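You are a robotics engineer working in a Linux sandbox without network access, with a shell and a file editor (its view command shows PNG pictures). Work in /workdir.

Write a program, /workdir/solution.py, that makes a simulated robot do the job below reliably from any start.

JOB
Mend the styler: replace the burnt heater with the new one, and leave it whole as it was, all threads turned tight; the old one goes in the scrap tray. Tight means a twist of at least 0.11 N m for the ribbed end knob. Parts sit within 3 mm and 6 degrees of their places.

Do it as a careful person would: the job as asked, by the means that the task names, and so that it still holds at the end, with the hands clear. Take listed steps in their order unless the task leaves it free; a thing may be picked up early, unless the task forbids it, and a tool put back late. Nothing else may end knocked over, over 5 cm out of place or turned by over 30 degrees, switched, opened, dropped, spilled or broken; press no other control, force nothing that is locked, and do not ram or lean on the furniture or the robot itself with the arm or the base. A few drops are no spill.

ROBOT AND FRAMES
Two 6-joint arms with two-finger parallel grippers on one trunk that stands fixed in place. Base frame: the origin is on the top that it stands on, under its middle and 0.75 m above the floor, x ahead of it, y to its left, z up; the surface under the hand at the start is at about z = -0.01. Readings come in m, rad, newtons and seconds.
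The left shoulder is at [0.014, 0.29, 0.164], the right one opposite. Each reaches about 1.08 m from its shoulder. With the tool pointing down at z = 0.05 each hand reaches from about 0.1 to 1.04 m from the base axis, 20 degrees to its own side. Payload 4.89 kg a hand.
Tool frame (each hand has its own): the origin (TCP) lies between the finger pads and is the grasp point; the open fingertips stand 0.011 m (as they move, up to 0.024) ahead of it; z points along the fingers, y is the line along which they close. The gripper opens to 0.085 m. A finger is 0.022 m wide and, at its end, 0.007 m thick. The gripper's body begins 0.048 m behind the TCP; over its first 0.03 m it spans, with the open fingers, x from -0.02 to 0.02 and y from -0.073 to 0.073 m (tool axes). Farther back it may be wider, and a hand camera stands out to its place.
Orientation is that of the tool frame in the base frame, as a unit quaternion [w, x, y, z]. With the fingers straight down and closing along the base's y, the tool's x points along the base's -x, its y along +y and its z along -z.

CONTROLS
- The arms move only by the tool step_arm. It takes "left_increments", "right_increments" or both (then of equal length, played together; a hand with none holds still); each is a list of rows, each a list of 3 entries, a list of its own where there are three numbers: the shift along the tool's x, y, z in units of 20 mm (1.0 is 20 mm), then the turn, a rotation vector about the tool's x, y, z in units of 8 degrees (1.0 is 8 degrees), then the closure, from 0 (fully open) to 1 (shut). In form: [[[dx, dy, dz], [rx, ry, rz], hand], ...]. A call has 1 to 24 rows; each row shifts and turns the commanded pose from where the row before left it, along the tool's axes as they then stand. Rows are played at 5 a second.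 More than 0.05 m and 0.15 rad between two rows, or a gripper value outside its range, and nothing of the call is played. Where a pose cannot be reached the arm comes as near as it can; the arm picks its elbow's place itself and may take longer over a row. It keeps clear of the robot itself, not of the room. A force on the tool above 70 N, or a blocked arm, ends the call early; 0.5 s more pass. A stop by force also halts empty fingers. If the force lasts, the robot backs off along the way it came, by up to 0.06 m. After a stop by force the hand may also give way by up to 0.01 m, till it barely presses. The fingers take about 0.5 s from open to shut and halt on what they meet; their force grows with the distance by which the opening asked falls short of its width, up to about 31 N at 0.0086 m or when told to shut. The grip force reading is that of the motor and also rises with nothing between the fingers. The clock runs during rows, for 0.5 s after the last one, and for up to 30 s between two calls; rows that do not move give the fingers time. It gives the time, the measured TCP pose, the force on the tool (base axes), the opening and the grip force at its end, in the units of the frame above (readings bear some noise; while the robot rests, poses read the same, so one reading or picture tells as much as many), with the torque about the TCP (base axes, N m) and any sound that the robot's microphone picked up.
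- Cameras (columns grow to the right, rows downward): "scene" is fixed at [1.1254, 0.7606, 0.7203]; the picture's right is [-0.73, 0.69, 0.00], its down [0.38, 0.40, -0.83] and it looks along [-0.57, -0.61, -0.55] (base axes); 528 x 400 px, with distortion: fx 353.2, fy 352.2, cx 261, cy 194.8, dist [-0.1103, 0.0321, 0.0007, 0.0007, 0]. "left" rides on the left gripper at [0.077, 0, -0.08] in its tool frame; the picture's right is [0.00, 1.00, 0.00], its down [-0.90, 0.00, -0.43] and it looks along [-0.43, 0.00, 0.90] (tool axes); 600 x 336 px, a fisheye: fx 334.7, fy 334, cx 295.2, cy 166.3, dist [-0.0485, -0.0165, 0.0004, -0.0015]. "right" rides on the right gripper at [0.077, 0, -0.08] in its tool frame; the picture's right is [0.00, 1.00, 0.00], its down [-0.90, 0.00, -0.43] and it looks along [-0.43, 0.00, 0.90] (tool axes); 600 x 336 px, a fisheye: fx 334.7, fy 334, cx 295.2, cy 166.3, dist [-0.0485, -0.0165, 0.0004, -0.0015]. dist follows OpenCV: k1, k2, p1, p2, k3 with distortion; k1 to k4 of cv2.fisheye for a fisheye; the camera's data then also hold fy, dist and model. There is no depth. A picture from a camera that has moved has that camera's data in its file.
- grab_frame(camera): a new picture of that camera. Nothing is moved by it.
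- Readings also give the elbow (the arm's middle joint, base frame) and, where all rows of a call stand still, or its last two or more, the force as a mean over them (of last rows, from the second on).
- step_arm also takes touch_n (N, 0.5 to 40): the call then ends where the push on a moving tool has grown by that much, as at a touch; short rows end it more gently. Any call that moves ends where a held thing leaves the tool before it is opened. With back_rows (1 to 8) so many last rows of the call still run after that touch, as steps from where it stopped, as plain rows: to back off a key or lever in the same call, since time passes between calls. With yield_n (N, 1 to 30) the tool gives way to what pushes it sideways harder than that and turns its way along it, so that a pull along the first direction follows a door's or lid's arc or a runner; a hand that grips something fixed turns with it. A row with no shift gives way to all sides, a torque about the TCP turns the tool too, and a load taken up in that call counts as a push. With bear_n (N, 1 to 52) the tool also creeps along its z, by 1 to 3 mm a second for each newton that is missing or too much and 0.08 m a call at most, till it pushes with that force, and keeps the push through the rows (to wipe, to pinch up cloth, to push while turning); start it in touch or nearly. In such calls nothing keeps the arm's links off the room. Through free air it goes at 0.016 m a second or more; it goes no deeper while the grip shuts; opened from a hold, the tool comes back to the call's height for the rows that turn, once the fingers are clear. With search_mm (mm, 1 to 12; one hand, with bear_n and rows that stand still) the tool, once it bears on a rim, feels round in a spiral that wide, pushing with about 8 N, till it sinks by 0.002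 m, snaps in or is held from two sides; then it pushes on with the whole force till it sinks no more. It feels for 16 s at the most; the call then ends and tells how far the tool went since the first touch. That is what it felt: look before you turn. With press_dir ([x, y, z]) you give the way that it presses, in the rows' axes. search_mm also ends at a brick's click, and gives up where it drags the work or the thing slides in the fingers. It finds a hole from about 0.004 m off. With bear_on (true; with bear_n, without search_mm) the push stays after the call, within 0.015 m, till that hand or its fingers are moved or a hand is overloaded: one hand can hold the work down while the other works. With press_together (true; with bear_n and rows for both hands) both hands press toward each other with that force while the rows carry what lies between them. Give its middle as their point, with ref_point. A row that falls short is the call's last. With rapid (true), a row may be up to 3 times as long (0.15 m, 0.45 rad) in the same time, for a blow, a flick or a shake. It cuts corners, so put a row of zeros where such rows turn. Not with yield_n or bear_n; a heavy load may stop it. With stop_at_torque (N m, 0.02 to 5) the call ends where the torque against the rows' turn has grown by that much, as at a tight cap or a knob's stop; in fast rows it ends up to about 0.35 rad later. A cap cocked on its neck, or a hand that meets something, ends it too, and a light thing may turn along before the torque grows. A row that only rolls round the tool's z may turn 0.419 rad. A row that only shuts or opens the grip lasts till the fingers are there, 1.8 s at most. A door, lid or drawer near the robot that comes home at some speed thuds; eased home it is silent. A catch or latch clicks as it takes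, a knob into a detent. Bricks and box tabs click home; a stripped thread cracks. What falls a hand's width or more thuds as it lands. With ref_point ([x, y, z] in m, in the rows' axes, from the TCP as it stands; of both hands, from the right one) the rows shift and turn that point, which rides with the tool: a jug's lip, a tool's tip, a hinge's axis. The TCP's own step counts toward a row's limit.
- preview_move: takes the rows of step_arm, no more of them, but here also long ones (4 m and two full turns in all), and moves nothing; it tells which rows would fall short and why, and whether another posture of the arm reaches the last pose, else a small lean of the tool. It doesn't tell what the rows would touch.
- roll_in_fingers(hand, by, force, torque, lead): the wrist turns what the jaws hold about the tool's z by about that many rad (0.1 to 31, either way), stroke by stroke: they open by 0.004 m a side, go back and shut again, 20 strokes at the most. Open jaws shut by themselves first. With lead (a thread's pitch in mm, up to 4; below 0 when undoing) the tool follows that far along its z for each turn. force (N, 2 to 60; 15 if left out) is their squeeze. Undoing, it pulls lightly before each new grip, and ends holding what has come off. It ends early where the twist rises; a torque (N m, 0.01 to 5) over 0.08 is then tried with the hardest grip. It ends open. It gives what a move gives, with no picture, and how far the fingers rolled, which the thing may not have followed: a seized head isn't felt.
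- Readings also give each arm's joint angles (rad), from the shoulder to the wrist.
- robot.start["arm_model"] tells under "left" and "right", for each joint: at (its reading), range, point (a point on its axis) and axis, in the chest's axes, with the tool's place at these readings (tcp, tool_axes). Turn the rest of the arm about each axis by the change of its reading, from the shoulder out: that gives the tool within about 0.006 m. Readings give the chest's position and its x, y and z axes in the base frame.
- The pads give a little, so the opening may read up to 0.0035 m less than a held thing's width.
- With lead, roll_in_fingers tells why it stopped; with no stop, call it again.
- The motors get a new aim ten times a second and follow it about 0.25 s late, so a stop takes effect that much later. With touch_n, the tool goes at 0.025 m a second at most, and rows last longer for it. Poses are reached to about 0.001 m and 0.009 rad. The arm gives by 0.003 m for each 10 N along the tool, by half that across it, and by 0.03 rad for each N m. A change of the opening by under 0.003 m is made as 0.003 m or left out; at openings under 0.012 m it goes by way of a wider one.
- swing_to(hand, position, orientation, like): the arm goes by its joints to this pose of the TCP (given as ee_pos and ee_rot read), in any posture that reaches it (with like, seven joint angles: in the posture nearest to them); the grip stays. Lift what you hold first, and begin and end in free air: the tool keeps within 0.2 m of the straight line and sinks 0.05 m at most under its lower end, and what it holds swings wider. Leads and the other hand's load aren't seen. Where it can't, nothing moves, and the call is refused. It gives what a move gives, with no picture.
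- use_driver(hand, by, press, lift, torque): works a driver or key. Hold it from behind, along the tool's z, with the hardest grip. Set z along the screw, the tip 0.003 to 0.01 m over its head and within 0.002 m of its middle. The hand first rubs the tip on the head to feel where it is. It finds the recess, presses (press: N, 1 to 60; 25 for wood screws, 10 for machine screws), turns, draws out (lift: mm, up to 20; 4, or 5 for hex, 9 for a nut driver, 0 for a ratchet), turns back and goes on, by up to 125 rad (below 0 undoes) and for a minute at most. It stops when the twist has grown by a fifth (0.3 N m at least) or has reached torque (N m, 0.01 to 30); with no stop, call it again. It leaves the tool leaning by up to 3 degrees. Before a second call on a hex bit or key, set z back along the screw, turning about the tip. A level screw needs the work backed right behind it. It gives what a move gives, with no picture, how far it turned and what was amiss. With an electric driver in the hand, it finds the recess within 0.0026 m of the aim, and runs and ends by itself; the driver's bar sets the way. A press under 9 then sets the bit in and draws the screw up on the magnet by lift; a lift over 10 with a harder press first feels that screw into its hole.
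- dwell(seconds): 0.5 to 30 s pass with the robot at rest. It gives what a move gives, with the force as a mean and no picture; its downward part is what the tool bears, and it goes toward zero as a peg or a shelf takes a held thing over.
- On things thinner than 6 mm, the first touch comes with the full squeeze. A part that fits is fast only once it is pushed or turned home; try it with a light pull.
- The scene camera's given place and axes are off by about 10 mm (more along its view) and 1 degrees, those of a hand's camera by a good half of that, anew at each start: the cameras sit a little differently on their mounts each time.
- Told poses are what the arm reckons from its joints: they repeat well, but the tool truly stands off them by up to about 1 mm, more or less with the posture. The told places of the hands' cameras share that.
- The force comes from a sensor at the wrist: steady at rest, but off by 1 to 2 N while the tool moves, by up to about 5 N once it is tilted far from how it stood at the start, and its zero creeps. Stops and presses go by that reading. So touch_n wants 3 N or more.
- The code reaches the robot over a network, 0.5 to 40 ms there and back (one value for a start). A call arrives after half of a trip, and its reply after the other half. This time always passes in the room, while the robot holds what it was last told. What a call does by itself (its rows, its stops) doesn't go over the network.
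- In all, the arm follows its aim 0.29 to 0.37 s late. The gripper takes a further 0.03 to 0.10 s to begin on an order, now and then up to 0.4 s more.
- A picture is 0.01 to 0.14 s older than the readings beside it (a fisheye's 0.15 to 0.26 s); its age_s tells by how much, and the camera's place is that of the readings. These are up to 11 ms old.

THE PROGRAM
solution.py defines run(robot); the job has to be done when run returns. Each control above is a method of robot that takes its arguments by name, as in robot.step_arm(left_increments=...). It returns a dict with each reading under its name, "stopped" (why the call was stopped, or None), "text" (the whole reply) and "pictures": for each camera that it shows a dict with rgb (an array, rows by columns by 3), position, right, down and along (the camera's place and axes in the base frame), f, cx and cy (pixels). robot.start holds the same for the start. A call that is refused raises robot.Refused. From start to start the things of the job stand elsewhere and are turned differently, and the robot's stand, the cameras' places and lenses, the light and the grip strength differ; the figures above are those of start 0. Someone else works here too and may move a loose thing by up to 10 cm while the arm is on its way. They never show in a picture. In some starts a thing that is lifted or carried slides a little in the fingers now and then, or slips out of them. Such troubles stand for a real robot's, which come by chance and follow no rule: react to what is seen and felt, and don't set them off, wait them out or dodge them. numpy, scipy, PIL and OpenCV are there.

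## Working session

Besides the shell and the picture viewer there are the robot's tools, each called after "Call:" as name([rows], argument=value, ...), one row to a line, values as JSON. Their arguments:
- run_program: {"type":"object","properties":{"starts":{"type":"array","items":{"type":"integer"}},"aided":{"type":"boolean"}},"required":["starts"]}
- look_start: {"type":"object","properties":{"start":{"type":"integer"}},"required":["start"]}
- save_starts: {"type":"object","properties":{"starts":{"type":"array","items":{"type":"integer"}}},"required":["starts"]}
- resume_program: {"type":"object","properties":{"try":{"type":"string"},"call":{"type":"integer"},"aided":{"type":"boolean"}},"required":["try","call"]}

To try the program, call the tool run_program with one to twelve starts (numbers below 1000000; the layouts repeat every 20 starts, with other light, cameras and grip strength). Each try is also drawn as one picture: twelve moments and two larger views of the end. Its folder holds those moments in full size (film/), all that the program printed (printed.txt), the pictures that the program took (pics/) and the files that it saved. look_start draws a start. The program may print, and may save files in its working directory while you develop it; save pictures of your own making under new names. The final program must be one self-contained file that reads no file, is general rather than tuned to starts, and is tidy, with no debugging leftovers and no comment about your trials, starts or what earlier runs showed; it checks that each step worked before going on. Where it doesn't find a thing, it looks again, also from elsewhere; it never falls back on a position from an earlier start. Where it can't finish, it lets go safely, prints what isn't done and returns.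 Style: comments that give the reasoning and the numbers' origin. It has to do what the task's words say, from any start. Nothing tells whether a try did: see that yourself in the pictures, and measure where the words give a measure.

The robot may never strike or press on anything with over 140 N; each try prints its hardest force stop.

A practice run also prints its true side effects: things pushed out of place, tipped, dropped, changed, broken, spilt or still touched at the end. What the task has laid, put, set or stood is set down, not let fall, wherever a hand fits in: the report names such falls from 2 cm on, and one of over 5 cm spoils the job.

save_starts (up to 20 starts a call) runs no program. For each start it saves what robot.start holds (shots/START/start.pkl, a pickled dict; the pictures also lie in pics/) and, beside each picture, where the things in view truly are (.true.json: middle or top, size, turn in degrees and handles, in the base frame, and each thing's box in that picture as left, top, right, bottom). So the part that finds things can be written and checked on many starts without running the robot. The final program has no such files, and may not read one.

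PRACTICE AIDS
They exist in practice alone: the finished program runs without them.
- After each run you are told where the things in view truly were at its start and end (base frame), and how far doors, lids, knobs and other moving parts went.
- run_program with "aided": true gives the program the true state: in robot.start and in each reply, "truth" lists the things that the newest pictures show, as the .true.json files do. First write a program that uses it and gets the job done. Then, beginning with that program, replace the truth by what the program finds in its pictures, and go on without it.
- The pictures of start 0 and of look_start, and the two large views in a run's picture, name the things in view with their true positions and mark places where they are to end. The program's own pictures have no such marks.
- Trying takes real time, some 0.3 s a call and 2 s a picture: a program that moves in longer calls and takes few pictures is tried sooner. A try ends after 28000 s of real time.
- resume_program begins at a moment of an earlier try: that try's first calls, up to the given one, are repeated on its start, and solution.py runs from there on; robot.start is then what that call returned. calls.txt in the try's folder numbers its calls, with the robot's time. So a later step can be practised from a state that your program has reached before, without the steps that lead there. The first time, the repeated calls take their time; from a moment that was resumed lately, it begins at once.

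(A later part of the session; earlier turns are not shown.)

```bash
cd /workdir && ls && ls src dev && wc -l src/*.py && cat dev/build.sh && cat src/10_basics.py src/20_parts.py
```

```text
__pycache__
dev
pics
runs
shots
solution.py
src
start0
dev:
build.sh
devlog.py
e1.py
e2.py
e3.py
e4.py
e5.py
e6.py
e7.py
e8.py
e9.py
inject.py
lib0.py
m.py
mounts009.pkl
off.py
show.py
t_bad.py
t_cal.py
t_col.py
t_drop.py
t_match.py
t_parts.py
t_sight.py

src:
10_basics.py
20_parts.py
30_vision.py
40_arm.py
50_bench.py
60_hand.py
70_job.py
  106 src/10_basics.py
   38 src/20_parts.py
  291 src/30_vision.py
  150 src/40_arm.py
  146 src/50_bench.py
  321 src/60_hand.py
  340 src/70_job.py
 1392 total
#!/bin/bash
# build.sh final | dev [extra files]
cd /workdir
if [ "$1" = final ]; then
  cat src/[0-8]*.py | grep -v '# DEV$' > solution.py
else
  shift; cat src/[0-8]*.py dev/devlog.py "$@" > solution.py
fi
python3 -m py_compile solution.py && wc -l solution.py
import itertools

import cv2
import numpy as np
from scipy.optimize import least_squares
from scipy.spatial.transform import Rotation

UP = np.array([0.0, 0.0, 1.0])


class Trouble(Exception):
    """Something did not go as planned."""


class Mishap(Trouble):
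    """A trouble after which the step can be tried again: a slip, a miss, an unforeseen touch."""


# ---------------------------------------------------------------------------------------------
# Geometry
# ---------------------------------------------------------------------------------------------

def dot(a, b):
    return np.sum(a * b, axis=-1, keepdims=True)


def unit(v):
    return v / np.maximum(np.linalg.norm(v, axis=-1, keepdims=True), 1e-12)


def turn(vector):
    return Rotation.from_rotvec(vector).as_matrix()


def heading(angle):
    """The level unit vector with this bearing."""
    return np.stack([np.cos(angle), np.sin(angle), np.zeros_like(angle)], -1)


def bearing(vector):
    return np.arctan2(vector[..., 1], vector[..., 0])


def wrapped(angle, near=0.0):
    """The angle, give or take full turns, that lies nearest to `near`."""
    return (angle - near + np.pi) % (2 * np.pi) - np.pi + near


def at_height(point, z):
    return np.array([point[0], point[1], z])


def apart(a, b):
    """The level distance of points."""
    return np.hypot(a[..., 0] - b[..., 0], a[..., 1] - b[..., 1])


def grid(*values):
    """All combinations of the values, one in a row."""
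    return np.array(list(itertools.product(*values)), float)


def stands(axis):
    return abs(axis[2]) > 0.8


def cylinder_corners(centre, axis, radius, length):
    u = unit(np.cross(axis, [0.36, 0.48, 0.8] if abs(axis[2]) < 0.5 else [1, 0, 0]))
    phi, end = grid(np.arange(16) * np.pi / 8, (-0.5, 0.5)).T[..., None]
    return centre + end * length * axis + radius * (np.cos(phi) * u + np.sin(phi) * np.cross(axis, u))


# A pose of the tool is six numbers: the TCP, the tilt from straight down as a level rotation
# vector, and the yaw. The yaw is not wrapped, so it also tells how the wrist is wound up.

def posed(position, yaw=0.0, lean=0.0):
    """The hand camera looks towards the bearing `yaw`. With a positive `lean` the fingers point
    that way too and the camera hangs low; a negative one lifts it."""
    x, y, z, yaw, lean = np.broadcast_arrays(*np.moveaxis(position, -1, 0), yaw, lean)
    return np.stack([x, y, z, lean * np.sin(yaw), -lean * np.cos(yaw), yaw], -1)


def tool_axes(pose):
    return turn(pose[..., 3:] * [1, 1, 0]) @ turn(pose[..., 3:] * UP) @ np.diag([-1.0, 1.0, -1.0])


def placing(local, target, yaw, lean=0.0):
    """The pose that brings the point `local` of the tool frame to `target`."""
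    pose = posed(target, yaw, lean)
    pose[..., :3] -= (tool_axes(pose) @ local[..., None])[..., 0]
    return pose


def raised(pose, height):
    return pose + np.array([0, 0, height, 0, 0, 0])


def between(poses, stride, twist):
    """Poses along straight legs through these, at most `stride` (m) and `twist` (rad) apart."""
    legs = []
    for a, b in zip(poses, poses[1:]):
        count = max(np.linalg.norm((b - a)[:3]) / stride, np.linalg.norm((b - a)[3:]) / twist, 1)
        legs.append(np.linspace(a, b, int(np.ceil(count)) + 1)[1:])
    return np.concatenate(legs)


# ---------------------------------------------------------------------------------------------
# The styler. Sizes are those of the product and its fixtures, in m.
# ---------------------------------------------------------------------------------------------

class Part:
    """A turned part of the styler; its axis runs from its foot to its top."""

    def __init__(self, name, colour, radius, length, bores, seat, depth, chamfer=0.0, bristles=0.0):
        self.name, self.colour, self.radius, self.length = name, colour, radius, length
        self.girth = radius + bristles      # how high its axis is when it lies
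        self.seat = seat        # the height of its foot over the mat, when it is mounted
        self.depth = depth      # how far down from its top the fingertips reach to hold it
        self.opening = 2 * self.girth + 0.022
        # Each rim: its height over the middle, its radius, and the normals (outward, upward) of
        # the two faces that meet in it.
        side, slope, top, foot, end = (1, 0), (0.75, 0.66), (0, 1), (0, -1), length / 2
        self.rims = [(-end, radius, foot, side), (end - chamfer, radius, side, slope if chamfer else top)]
        self.rims += [(end, radius - 0.85 * chamfer, slope, top)] if chamfer else []
        self.rims += [(face[1] * end, bore, face, face) for bore, face in zip(bores, (foot, top)) if bore]


# The barrel is held by its plain top band, above the bristles; the knob just short of its foot.
KNOB = Part("end knob", "red", 0.0129, 0.022, (0.0035, 0), 0.171, 0.020, chamfer=0.0036)
BARREL = Part("bristle barrel", "dark", 0.0172, 0.070, (0.0145, 0.0037), 0.101, 0.014, bristles=0.0048)
SHIELD = Part("heat shield", "pale", 0.0130, 0.060, (0.0115, 0.0037), 0.101, 0.026)
OLD_HEATER = Part("burnt heater", "dark", 0.0088, 0.052, (0.0035, 0.0035), 0.101, 0.024)
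NEW_HEATER = Part("new heater", "pale", 0.0088, 0.052, (0.0035, 0.0035), 0.101, 0.028)

ROD_TIP = 0.184             # over the mat, like the other heights
STYLER_TOP = KNOB.seat + KNOB.length
PITCH, THREAD_TURNS = 0.001, 6
STAND = np.array([0.047, 0.047, 0.045])     # half its sides, and its height
TRAY = np.array([0.060, 0.050, 0.025])
TRAY_FLOOR = 0.004
MAT_THICKNESS = 0.012
TABLE_Z = -0.01             # as given for the surface under the hand
```

```bash
cd /workdir && cat src/30_vision.py src/40_arm.py
```

```text
# ---------------------------------------------------------------------------------------------
# Vision
# ---------------------------------------------------------------------------------------------

class View:
    """One picture of a hand's fisheye camera, with the camera's told place and a correction of
    its mount (shift and rotation vector, both in the camera's own axes)."""

    def __init__(self, picture, mount):
        self.told_eye = np.array(picture["position"], float)
        self.told_axes = np.column_stack([picture[k] for k in ("right", "down", "along")])
        self.focal = np.array([picture["f"], picture["fy"]])
        self.middle = np.array([picture["cx"], picture["cy"]])
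        self.dist = np.array(picture["dist"], float)
        self.remount(mount)
        rgb = cv2.GaussianBlur(picture["rgb"].astype(np.float32), (0, 0), 0.7)
        self.size = np.array(rgb.shape[1::-1])
        self.uncovered = np.ones(rgb.shape[:2], bool)
        # Colours go by the logarithms of red over green, of blue over green and of green, each
        # against the mat's in this picture, which takes out the light and the camera's cast. Then
        # wood reads (0.58, -0.1), the tray (0.65, -0.9), the knob (1.5, 0.3) or in glare (0.7, 0.2),
        # and the other parts (0.4, 0.17), with a third value of 0.1 and up if pale, -0.2 and down if dark.
        r, g, b = np.moveaxis(np.log(rgb + 8), -1, 0)
        tones = np.dstack([r - g, b - g, g])
        mat = tones[(r - g < -0.2) & (b - g < -0.05)]
        mat = np.median(mat, axis=0) if len(mat) > 2000 else np.array([-0.4, -0.2, np.median(g) - 0.3])
        redness, blueness, brightness = np.moveaxis(tones - mat, -1, 0)
        green, red = redness < 0.19, (redness > 0.62) & (blueness > 0.02)
        ground = green | (blueness < 0.02)
        self.colours = {
            "ground": ground,
            "green": green,
            "wood": ground & ~green & (blueness > -0.5),
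            "yellow": ground & ~green & (blueness < -0.5),
            "red": red,
            "pale": ~ground & ~red & (brightness > -0.1),
            "dark": ~ground & ~red & (brightness < -0.1)}
        rgb *= 100 / np.exp(mat[2])
        self.slopes = dx, dy = [cv2.Sobel(rgb, -1, *order, scale=0.125) for order in ((1, 0), (0, 1))]
        self.tensor = cv2.GaussianBlur(np.dstack([dot(dx, dx), dot(dx, dy), dot(dy, dy)]), (0, 0), 1.0)

    def remount(self, mount):
        self.eye = self.told_eye + self.told_axes @ mount[:3]
        self.axes = self.told_axes @ turn(mount[3:])

    def bend(self, angle):
        return angle * (1 + sum(k * angle ** (2 * i + 2) for i, k in enumerate(self.dist)))

    def pixel(self, points):
        local = (points - self.eye) @ self.axes
        off = np.maximum(np.hypot(local[..., 0], local[..., 1]), 1e-9)
        # The lens polynomial folds back beyond the picture's corners (1.2 rad), so it is cut there.
        angle = np.arctan2(off, local[..., 2])
        reach = self.bend(np.minimum(angle, 1.3)) + np.maximum(angle - 1.3, 0)
        return local[..., :2] * (reach / off)[..., None] * self.focal + self.middle

    def on_level(self, pixels, z):
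        """Where the rays of these pixels meet the level z."""
        flat = (np.asarray(pixels, float) - self.middle) / self.focal
        reach = np.linalg.norm(flat, axis=-1, keepdims=True)
        angles = np.linspace(0, 1.3, 400)
        angle = np.interp(reach, self.bend(angles), angles)
        rays = np.concatenate([unit(flat) * np.sin(angle), np.cos(angle)], -1) @ self.axes.T
        return self.eye + rays * (z - self.eye[2]) / np.minimum(rays[..., 2:], -1e-3)

    def silhouette(self, points):
        """The mask of where the hull of these points shows."""
        mask = np.zeros(self.size[::-1], np.uint8)
        return cv2.fillConvexPoly(mask, cv2.convexHull(self.pixel(points).round().astype(np.int32)), 1) > 0

    def cover(self, points):
        """Leaves the hull of these points out of all judgements."""
        self.uncovered &= ~self.silhouette(points)

    def shows(self, pixels):
        inside = np.all((pixels > 3) & (pixels < self.size - 4), axis=-1)
        return inside & (self.sample(self.uncovered, pixels) > 0.5)

    def share(self, colour, points):
        """The share of these points that show in a colour, of those that show at all."""
        pixels = self.pixel(points)
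        shown = self.shows(pixels)
        return (self.sample(self.colours[colour], pixels) * shown).sum(-1) / np.maximum(shown.sum(-1), 1)

    def sample(self, image, pixels):
        """Bilinear values of an image of the picture's size at these pixels."""
        inside = np.clip(pixels, 0, self.size - 1.001)
        col, row = np.moveaxis(inside.astype(int), -1, 0)
        a, b = np.moveaxis(inside % 1, -1, 0)
        if image.ndim == 3:
            a, b = a[..., None], b[..., None]
        return ((image[row, col] * (1 - a) + image[row, col + 1] * a) * (1 - b)
                + (image[row + 1, col] * (1 - a) + image[row + 1, col + 1] * a) * b)


def blobs(mask, least):
    """The pixels of each patch of a mask that has at least so many, the largest first."""
    count, labels, stats, _ = cv2.connectedComponentsWithStats(mask.astype(np.uint8))
    areas = stats[:, cv2.CC_STAT_AREA]
    return [np.argwhere(labels == k)[:, ::-1] for k in np.argsort(-areas) if k and areas[k] >= least]


def rectangle(views, colour, z):
    """The smallest rectangle on the level z round the largest patch of a colour in each view: its
    middle, its axes (the long side first, pointing away from the robot) and its half sides."""
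    points = []
    for view in views:
        mask = cv2.morphologyEx(view.colours[colour].astype(np.uint8), cv2.MORPH_OPEN, np.ones((5, 5)))
        points += [view.on_level(patch[::7], z)[:, :2] for patch in blobs(mask, 400)[:1]]
    if not points:
        return None
    middle, sides, angle = cv2.minAreaRect(np.concatenate(points).astype(np.float32))
    angle = np.radians(angle + 90 * (sides[1] > sides[0]))
    return at_height(middle, z), turn(wrapped(2 * angle) / 2 * UP), np.sort(sides)[::-1] / 2


def outline(part, centre, axis, eye):
    """Points on the edges of a turned part, for any number of poses at once: its rims, its bore and
    the two lines where its side turns away. Gives the points, the edges' directions there, and
    which of them can be seen from the eye."""
    centre, axis = np.broadcast_arrays(centre[..., None, :], axis[..., None, :])
    above = dot(eye - centre, axis)
    outward = eye - centre - above * axis
    away = np.linalg.norm(outward, axis=-1, keepdims=True)
    u = unit(outward)
    v = np.cross(axis, u)
    phi = np.linspace(0, 2 * np.pi, 36, endpoint=False)[:, None]
    spoke, along = np.cos(phi) * u + np.sin(phi) * v, np.cos(phi) * v - np.sin(phi) * u
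    pieces = []
    for z, radius, *faces in part.rims:
        a, b = [(nr * (away * np.cos(phi) - radius) + nz * (above - z))[..., 0] > 0 for nr, nz in faces]
        step = 1 if radius > part.radius / 2 else 2
        ring = (centre + z * axis + radius * spoke, along)
        pieces.append([x[..., ::step, :] for x in ring] + [(a | b)[..., ::step]])
    cos = np.minimum(part.radius / away, 1.0)
    heights = np.linspace(-0.42, 0.35, 9)[:, None] * part.length
    for sign in (1, -1):
        line = centre + heights * axis + part.radius * (cos * u + sign * np.sqrt(1 - cos ** 2) * v)
        seen = np.broadcast_to(cos[..., 0] < 0.8, line.shape[:-1])
        pieces.append([line, np.broadcast_to(axis, line.shape), seen])
    return [np.concatenate([p[k] for p in pieces], axis=-2 if k < 2 else -1) for k in range(3)]


def drawn(view, part, centre, axis):
    """The outline in the picture: pixels, normals, and which of them can be seen."""
    points, along, facing = outline(part, centre, axis, view.eye)
    pixels = view.pixel(points)
    tangent = unit(view.pixel(points + 1e-4 * along) - pixels)
    return pixels, np.stack([tangent[..., 1], -tangent[..., 0]], -1), facing & view.shows(pixels)


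def likeness(view, part, centre, axis):
    """How well edges of the right direction run along the outline: 1 at best, and about 0 both on
    plain ground and in clutter."""
    pixels, normals, seen = drawn(view, part, centre, axis)
    xx, xy, yy = np.moveaxis(view.sample(view.tensor, pixels), -1, 0)
    x, y = np.moveaxis(normals, -1, 0)
    along = ((xx - yy) * (x * x - y * y) + 4 * xy * x * y) / (xx + yy + 4.0 ** 2)
    return np.sum(along * seen, -1) / np.maximum(seen.sum(-1), 60)


def filling(view, part, centre, axis):
    """How much of the outline, drawn a tenth too small, lies on the part's colour. This is less
    sharp than the edges are, so it leads a coarse search to the right place."""
    return view.share(part.colour, 0.9 * outline(part, centre, axis, view.eye)[0] + 0.1 * centre[..., None, :])


def colour_fit(view, part, centre, axis):
    """The share of a part's upper face that shows its colour, where two thirds count as all, for
    the windows and bristles. The sides are left out: those of the shield mirror the mat."""
    if stands(axis):
        phi, radius = grid(np.arange(18) * np.pi / 9, (0.55, 0.82)).T
        face = part.length / 2 * UP + part.radius * radius[:, None] * heading(phi)
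    else:
        along, across = grid(np.linspace(-0.4, 0.4, 12), (-0.4, 0, 0.4)).T[..., None]
        face = along * part.length * axis + part.radius * (across * np.cross(axis, UP) + 0.8 * UP)
    return min(1.5 * view.share(part.colour, centre + face), 1.0)


def match(view, part, centre, axis):
    """How sure it is that a loose part shows here: by its edges, its colour and the ground round it."""
    inner, outer = (view.silhouette(cylinder_corners(centre, axis, part.girth + more, part.length + 2 * more))
                    for more in (0.003, 0.008))
    around = view.colours["ground"][outer & ~inner & view.uncovered]
    free = min(1.3 * around.sum() / max(len(around), 1), 1.0)
    return likeness(view, part, centre, axis) * colour_fit(view, part, centre, axis) * free


def find_edges(view, pixels, normals, reach):
    """Seeks the steepest change of colour within `reach` pixels along each normal. Gives the
    edge's offset and a weight from 0 (no edge) to 1."""
    offsets = np.arange(-reach - 0.5, reach + 0.6, 0.5)
    places = pixels[:, None] + offsets[:, None] * normals[:, None]
    slope = sum(view.sample(view.slopes[k], places) * normals[:, None, k:k + 1] for k in (0, 1))
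    steep = np.linalg.norm(slope, axis=-1)
    peaks = (steep[:, 1:-1] >= steep[:, :-2]) & (steep[:, 1:-1] > steep[:, 2:])
    best = 1 + np.argmax(peaks * steep[:, 1:-1] * np.exp(-0.5 * (offsets[1:-1] / reach) ** 2), axis=1)
    before, top, after = (steep[np.arange(len(best)), best + k] for k in (-1, 0, 1))
    shift = 0.25 * (after - before) / np.maximum(2 * top - before - after, 1e-6)
    # Grain alone gives slopes of 1 to 2 grey levels a pixel; a clear edge gives 6 and more.
    weight = peaks.any(axis=1) * top ** 2 / (top ** 2 + 4.0 ** 2)
    return offsets[best] + np.clip(shift, -0.25, 0.25), weight


def fit_outline(views, part, pose, guess, spread, reaches=(6, 4, 3, 2, 2)):
    """Moves a part's outline on to the edges in the views. `pose(x, view)` gives the part's middle
    and axis for the unknowns x, which are held to `guess` with the standard deviations `spread`.
    Gives x."""
    guess, spread = np.array(guess, float), np.array(spread, float)
    x = guess.copy()
    for reach in reaches:
        marks = []
        for view in views:
            pixels, normals, seen = drawn(view, part, *pose(x, view))
            offset, weight = find_edges(view, pixels, normals, reach)
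            marks.append((view, seen, pixels + offset[:, None] * normals, normals, weight))

        def gaps(x):
            return np.concatenate([
                dot(view.pixel(outline(part, *pose(x, view), view.eye)[0]) - edge, normals)[seen, 0]
                for view, seen, edge, normals, _ in marks])

        weight = np.concatenate([w[seen] for _, seen, _, _, w in marks])
        if len(weight) < 20:
            break
        gap = gaps(x)
        slope = np.column_stack([(gaps(x + step) - gap) / 1e-3 for step in np.diag(spread) * 1e-3])
        move = np.zeros(len(x))
        for _ in range(8):      # reweighted least squares, so that edges of other things count little
            trust = weight / (1 + ((gap + slope @ move) / (0.25 * reach)) ** 2)
            move = -np.linalg.solve(slope.T @ (trust[:, None] * slope) + np.eye(len(x)),
                                    slope.T @ (trust * gap) + (x - guess) / spread)
        x = x + move * spread
    return x


def refined(views, part, centre, axis, spread, reach=4):
    """The part's middle and axis that fit the views best. The spread (shift, then turn, in base
    axes) says how far they may stray."""
    def pose(x, _=None):
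        return centre + x[:3], turn(x[3:]) @ axis

    return pose(fit_outline(views, part, pose, np.zeros(6), spread, reaches=(reach, 4, 3, 2, 2)))


def settled(views, part, centre, axis):
    """Refines the pose of a part at rest, whose height and tilt are given by what it rests on."""
    turns = [0.001, 0.001, 0.001] if stands(axis) else [0.01, 0.01, 0.1]
    return refined(views, part, centre, axis, [0.003, 0.003, 0.0003] + turns, reach=7)


def along_axis(view, part, centre, axis, low, high):
    """Finds a part that can only have slid along its axis, by `low` to `high`: in the fingers, or
    on the rod. Gives its middle, its axis, and how well edges and colour agree with that."""
    centres = centre + np.arange(low, high, 0.0007)[:, None] * axis
    centre = centres[np.argmax(likeness(view, part, centres, axis))]
    centre, axis = refined([view], part, centre, axis, [0.0005, 0.0005, 0.002, 0.01, 0.01, 0.01])
    return centre, axis, likeness(view, part, centre, axis) * colour_fit(view, part, centre, axis)


def grain(view, points, ways):
    """How steeply the picture changes at these points along these ways, in grey levels a pixel."""
    pixels = view.pixel(points)
    x, y = unit(view.pixel(points + 1e-4 * ways) - pixels).T
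    xx, xy, yy = view.sample(view.tensor, pixels).T
    return np.sqrt(np.mean(xx * x * x + 2 * xy * x * y + yy * y * y))


def runs_to_top(view, part, centre, axis):
    """Whether the axis runs from the part's foot to its top. The view has to show an end of the
    knob or the shield, and the side of the other parts."""
    outward = unit(view.eye - centre - dot(view.eye - centre, axis) * axis)
    aside = np.cross(axis, outward)
    if part is KNOB:        # the chamfer at its top and the bore in its foot are part of its outline
        forward, backward = (likeness(view, part, *settled([view], part, centre, way)) for way in (axis, -axis))
        log('   forward', forward, 'backward', backward)  # DEV
        return forward > backward
    if part is SHIELD:      # its cap mirrors the ground when it lies, its inner wall when it stands
        shown = np.sign(dot(view.eye - centre, axis))
        phi = np.arange(24)[:, None] * np.pi / 12
        face = centre + shown * part.length / 2 * axis + 0.6 * part.radius * (np.cos(phi) * outward + np.sin(phi) * aside)
        log('   face', view.share("ground", face), 'shown', shown)  # DEV
        return ((view.share("ground", face) > 0.5) != stands(axis)) == (shown[0] > 0)
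    # The coil and the bristles leave a plain band at the top.
    phi, height = grid(np.linspace(-0.8, 0.8, 9), np.linspace(0.28, 0.4, 7)).T[..., None]
    side = centre + part.radius * (np.cos(phi) * outward + np.sin(phi) * aside)
    top, foot = (grain(view, side + end * height * part.length * axis, axis) for end in (1, -1))
    log('   grain top', top, 'foot', foot)  # DEV
    return top < foot


# ---------------------------------------------------------------------------------------------
# The arm
# ---------------------------------------------------------------------------------------------

FULL_OPENING = 0.085
CAMERA, SIGHT = np.array([0.077, 0.0, -0.08]), unit(np.array([-0.43, 0.0, 0.9]))
WRIST_RANGE = 2.85          # of the last joint's 3.05 rad to either side


def fingertip(opening):
    """How far the fingertips stand ahead of the TCP: they swing on an arc, 24 mm to 11 mm."""
    return 0.024 - 9.5 * (opening / 2 - 0.006) ** 2


def finger(opening, side):
    """Corners of one finger in the tool frame, as two convex pieces: its pad and its links."""
    tip, inner = fingertip(opening), opening / 2
    pad = grid((-0.0115, 0.0115), (inner, inner + 0.008), (tip, tip - 0.04))
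    links = np.r_[grid((-0.0115, 0.0115), (inner + 0.004, inner + 0.014), [tip - 0.016]),
                  grid((-0.02, 0.02), (inner + 0.002, inner + 0.036), [tip - 0.046]),
                  grid((-0.02, 0.02), (0.01, 0.073), [-0.06])]
    return pad * [1, side, 1], links * [1, side, 1]


def hand_balls(opening):
    """The hand as balls in the tool frame (x, y, z, radius): fingers, body, flange and camera."""
    corners = np.concatenate([piece for side in (1, -1) for piece in finger(opening, side)])
    return np.r_[np.c_[corners, np.zeros(len(corners))],
                 grid([0], (-0.05, -0.025, 0, 0.025, 0.05), [-0.07], [0.025]),
                 grid([0], [0], (-0.11, -0.15, -0.19), [0.045]),
                 [[0.083, 0, -0.093, 0.027], [0.05, 0, -0.11, 0.025], [-0.04, 0, -0.13, 0.03]]]


class Arm:
    """One arm. It is steered by increments, so the pose that it was last told is kept here."""

    def __init__(self, robot, side):
        self.robot, self.side, self.reply = robot, side, robot.start
        self.base = np.array(robot.start["arm_model"][side]["point"][0]) + robot.start["chest position"]
        self.opening = FULL_OPENING
        self.held_width = None
        self.aim = self.pose()

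    def read(self, name):
        return np.array(self.reply[f"{self.side}_{name}"])

    def pose(self):
        """The measured pose."""
        w, x, y, z = self.read("ee_rot")
        axes = Rotation.from_quat([x, y, z, w]).as_matrix()
        tilt = unit(np.cross(axes[:, 2], UP)) * np.arccos(np.clip(-axes[2, 2], -1, 1))
        joints = self.read("joint angles")
        yaw = wrapped(bearing(-turn(-tilt) @ axes[:, 0]), joints[0] - joints[-1])
        return np.r_[self.read("ee_pos"), tilt[:2], yaw]

    def neutral_yaw(self, point):
        """The first joint's angle with the wrist over this point, which is also the yaw at which
        the last joint is in the middle of its range. The wrist rides 0.134 m beside the arm."""
        return bearing(point - self.base) - np.arcsin(0.134 / np.maximum(apart(point, self.base), 0.2))

    def links(self, poses):
        """Whether the arm reaches these poses, elbow up, and balls (x, y, z, radius) that cover its
        wrist and forearm there. The lengths are those of robot.start["arm_model"]."""
        upper, fore = 0.425, 0.392
        axes = tool_axes(poses)
        wrist = poses[:, :3] - 0.242 * axes[..., 2]
        swing = self.neutral_yaw(wrist)
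        across = heading(swing + np.pi / 2)
        outward = unit(np.cross(axes[..., 2], across))
        knuckle = wrist - 0.1 * outward
        end = knuckle - 0.127 * across
        span = np.linalg.norm(end - self.base, axis=-1, keepdims=True)
        way = (end - self.base) / span
        foot = (span ** 2 + upper ** 2 - fore ** 2) / (2 * span)
        elbow = self.base + foot * way + np.sqrt(np.maximum(upper ** 2 - foot ** 2, 0)) * np.cross(way, across)
        roll = wrapped(np.arctan2(dot(outward, axes[..., 1]), -dot(outward, axes[..., 0]))[:, 0], swing - poses[:, 5])
        reached = (span[:, 0] < upper + fore - 0.008) & (span[:, 0] > 0.2) & (abs(roll) < WRIST_RANGE + 0.05)
        centres = [wrist - 0.02 * axes[..., 2], (wrist + knuckle) / 2, knuckle - 0.01 * outward,
                   (knuckle + end) / 2, end - 0.02 * across] + [end + k * (elbow - end) for k in np.arange(1, 6) / 8]
        return reached, np.stack([np.c_[c, np.full(len(c), 0.046)] for c in centres], 1)

    def play(self, rows, goal, **options):
        """Plays rows of (shift, turn) that end at the pose `goal`. Tells whether they were stopped,
        which is a mishap unless the options ask for it."""
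        closure = float(np.clip(1 - self.opening / FULL_OPENING, 0, 1))
        rows = [[(shift / 0.02).tolist(), (twist / np.radians(8)).tolist(), closure] for shift, twist in rows]
        for first in range(0, len(rows), 24):
            self.reply = self.robot.step_arm(**{f"{self.side}_increments": rows[first:first + 24]}, **options)
            stopped = self.reply["stopped"]
            if stopped:
                break
        # The joints stick by some 0.6 mm and 0.006 rad; a larger miss means that the aim has shifted.
        pose = self.pose()
        slack = np.repeat([0.0006, 0.006], 3) * (not stopped and "bear_n" not in options)
        self.aim = pose + np.clip(goal - pose, -slack, slack)
        log('   play', self.side[0], len(rows), options, 'at', pose, 'miss', (pose - goal) * 1e3, 'F', self.read('contact_force'), 'T', self.read('ft_torque'), 'w', self.read('width'), 't', self.reply['clock'], (stopped or '')[:110])  # DEV
        if self.held_width and self.read("width") < self.held_width - 0.004:
            raise Mishap("the part has left the fingers")
        if not options and (stopped or np.linalg.norm((goal - pose)[:3]) > 0.006):
            raise Mishap(stopped or "the arm fell short")
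        return bool(stopped)

    def move(self, *poses, stride=0.04, **options):
        path = np.r_[[self.aim], between([self.aim, *poses], stride, 0.14)]
        axes = tool_axes(path)
        rows = [(axes[k].T @ (path[k + 1] - path[k])[:3], Rotation.from_matrix(axes[k].T @ axes[k + 1]).as_rotvec())
                for k in range(len(path) - 1)]
        return self.play(rows, path[-1], **options)

    def feel(self, pose):
        """Moves until the first light touch, and tells whether there was one."""
        return self.move(pose, stride=0.005, touch_n=3.5)

    def roll(self, angle, advance=0.0, step=0.41, **options):
        """Turns the upright tool clockwise, seen from above, and sinks by `advance` meanwhile."""
        count = int(np.ceil(abs(angle) / step)) or 1
        goal = self.aim - [0, 0, advance, 0, 0, angle]
        return self.play([(advance / count * UP, angle / count * UP)] * count, goal, **options)

    def rest(self, count=1, **options):
        self.play([(np.zeros(3), np.zeros(3))] * count, self.aim, **options)

    def weight(self):
        """The downward force on the resting tool."""
        self.rest(3)
        return -self.read("mean force")[2]

    def open(self, opening):
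        self.opening, self.held_width = opening, None
        self.rest()

    def grip(self, part):
        """Shuts on a part with the full force, which takes 8.6 mm less than its width."""
        self.open(2 * part.radius - 0.012)
        width = float(self.read("width"))
        if width < min(2 * part.radius, part.length) - 0.0035:
            raise Mishap(f"the fingers did not meet the {part.name}")
        self.held_width = min(width, 2 * part.radius)

    def look(self, mount):
        """A picture from the resting hand, with the fingers masked."""
        self.reply = self.robot.dwell(seconds=0.5)      # pictures are up to 0.26 s old
        view = View(self.robot.grab_frame(camera=self.side)["pictures"][self.side], mount)
        pose = self.pose()
        for side in (1, -1):
            for piece in finger(float(self.read("width")), side):
                view.cover(pose[:3] + piece @ tool_axes(pose).T)
        return view
```

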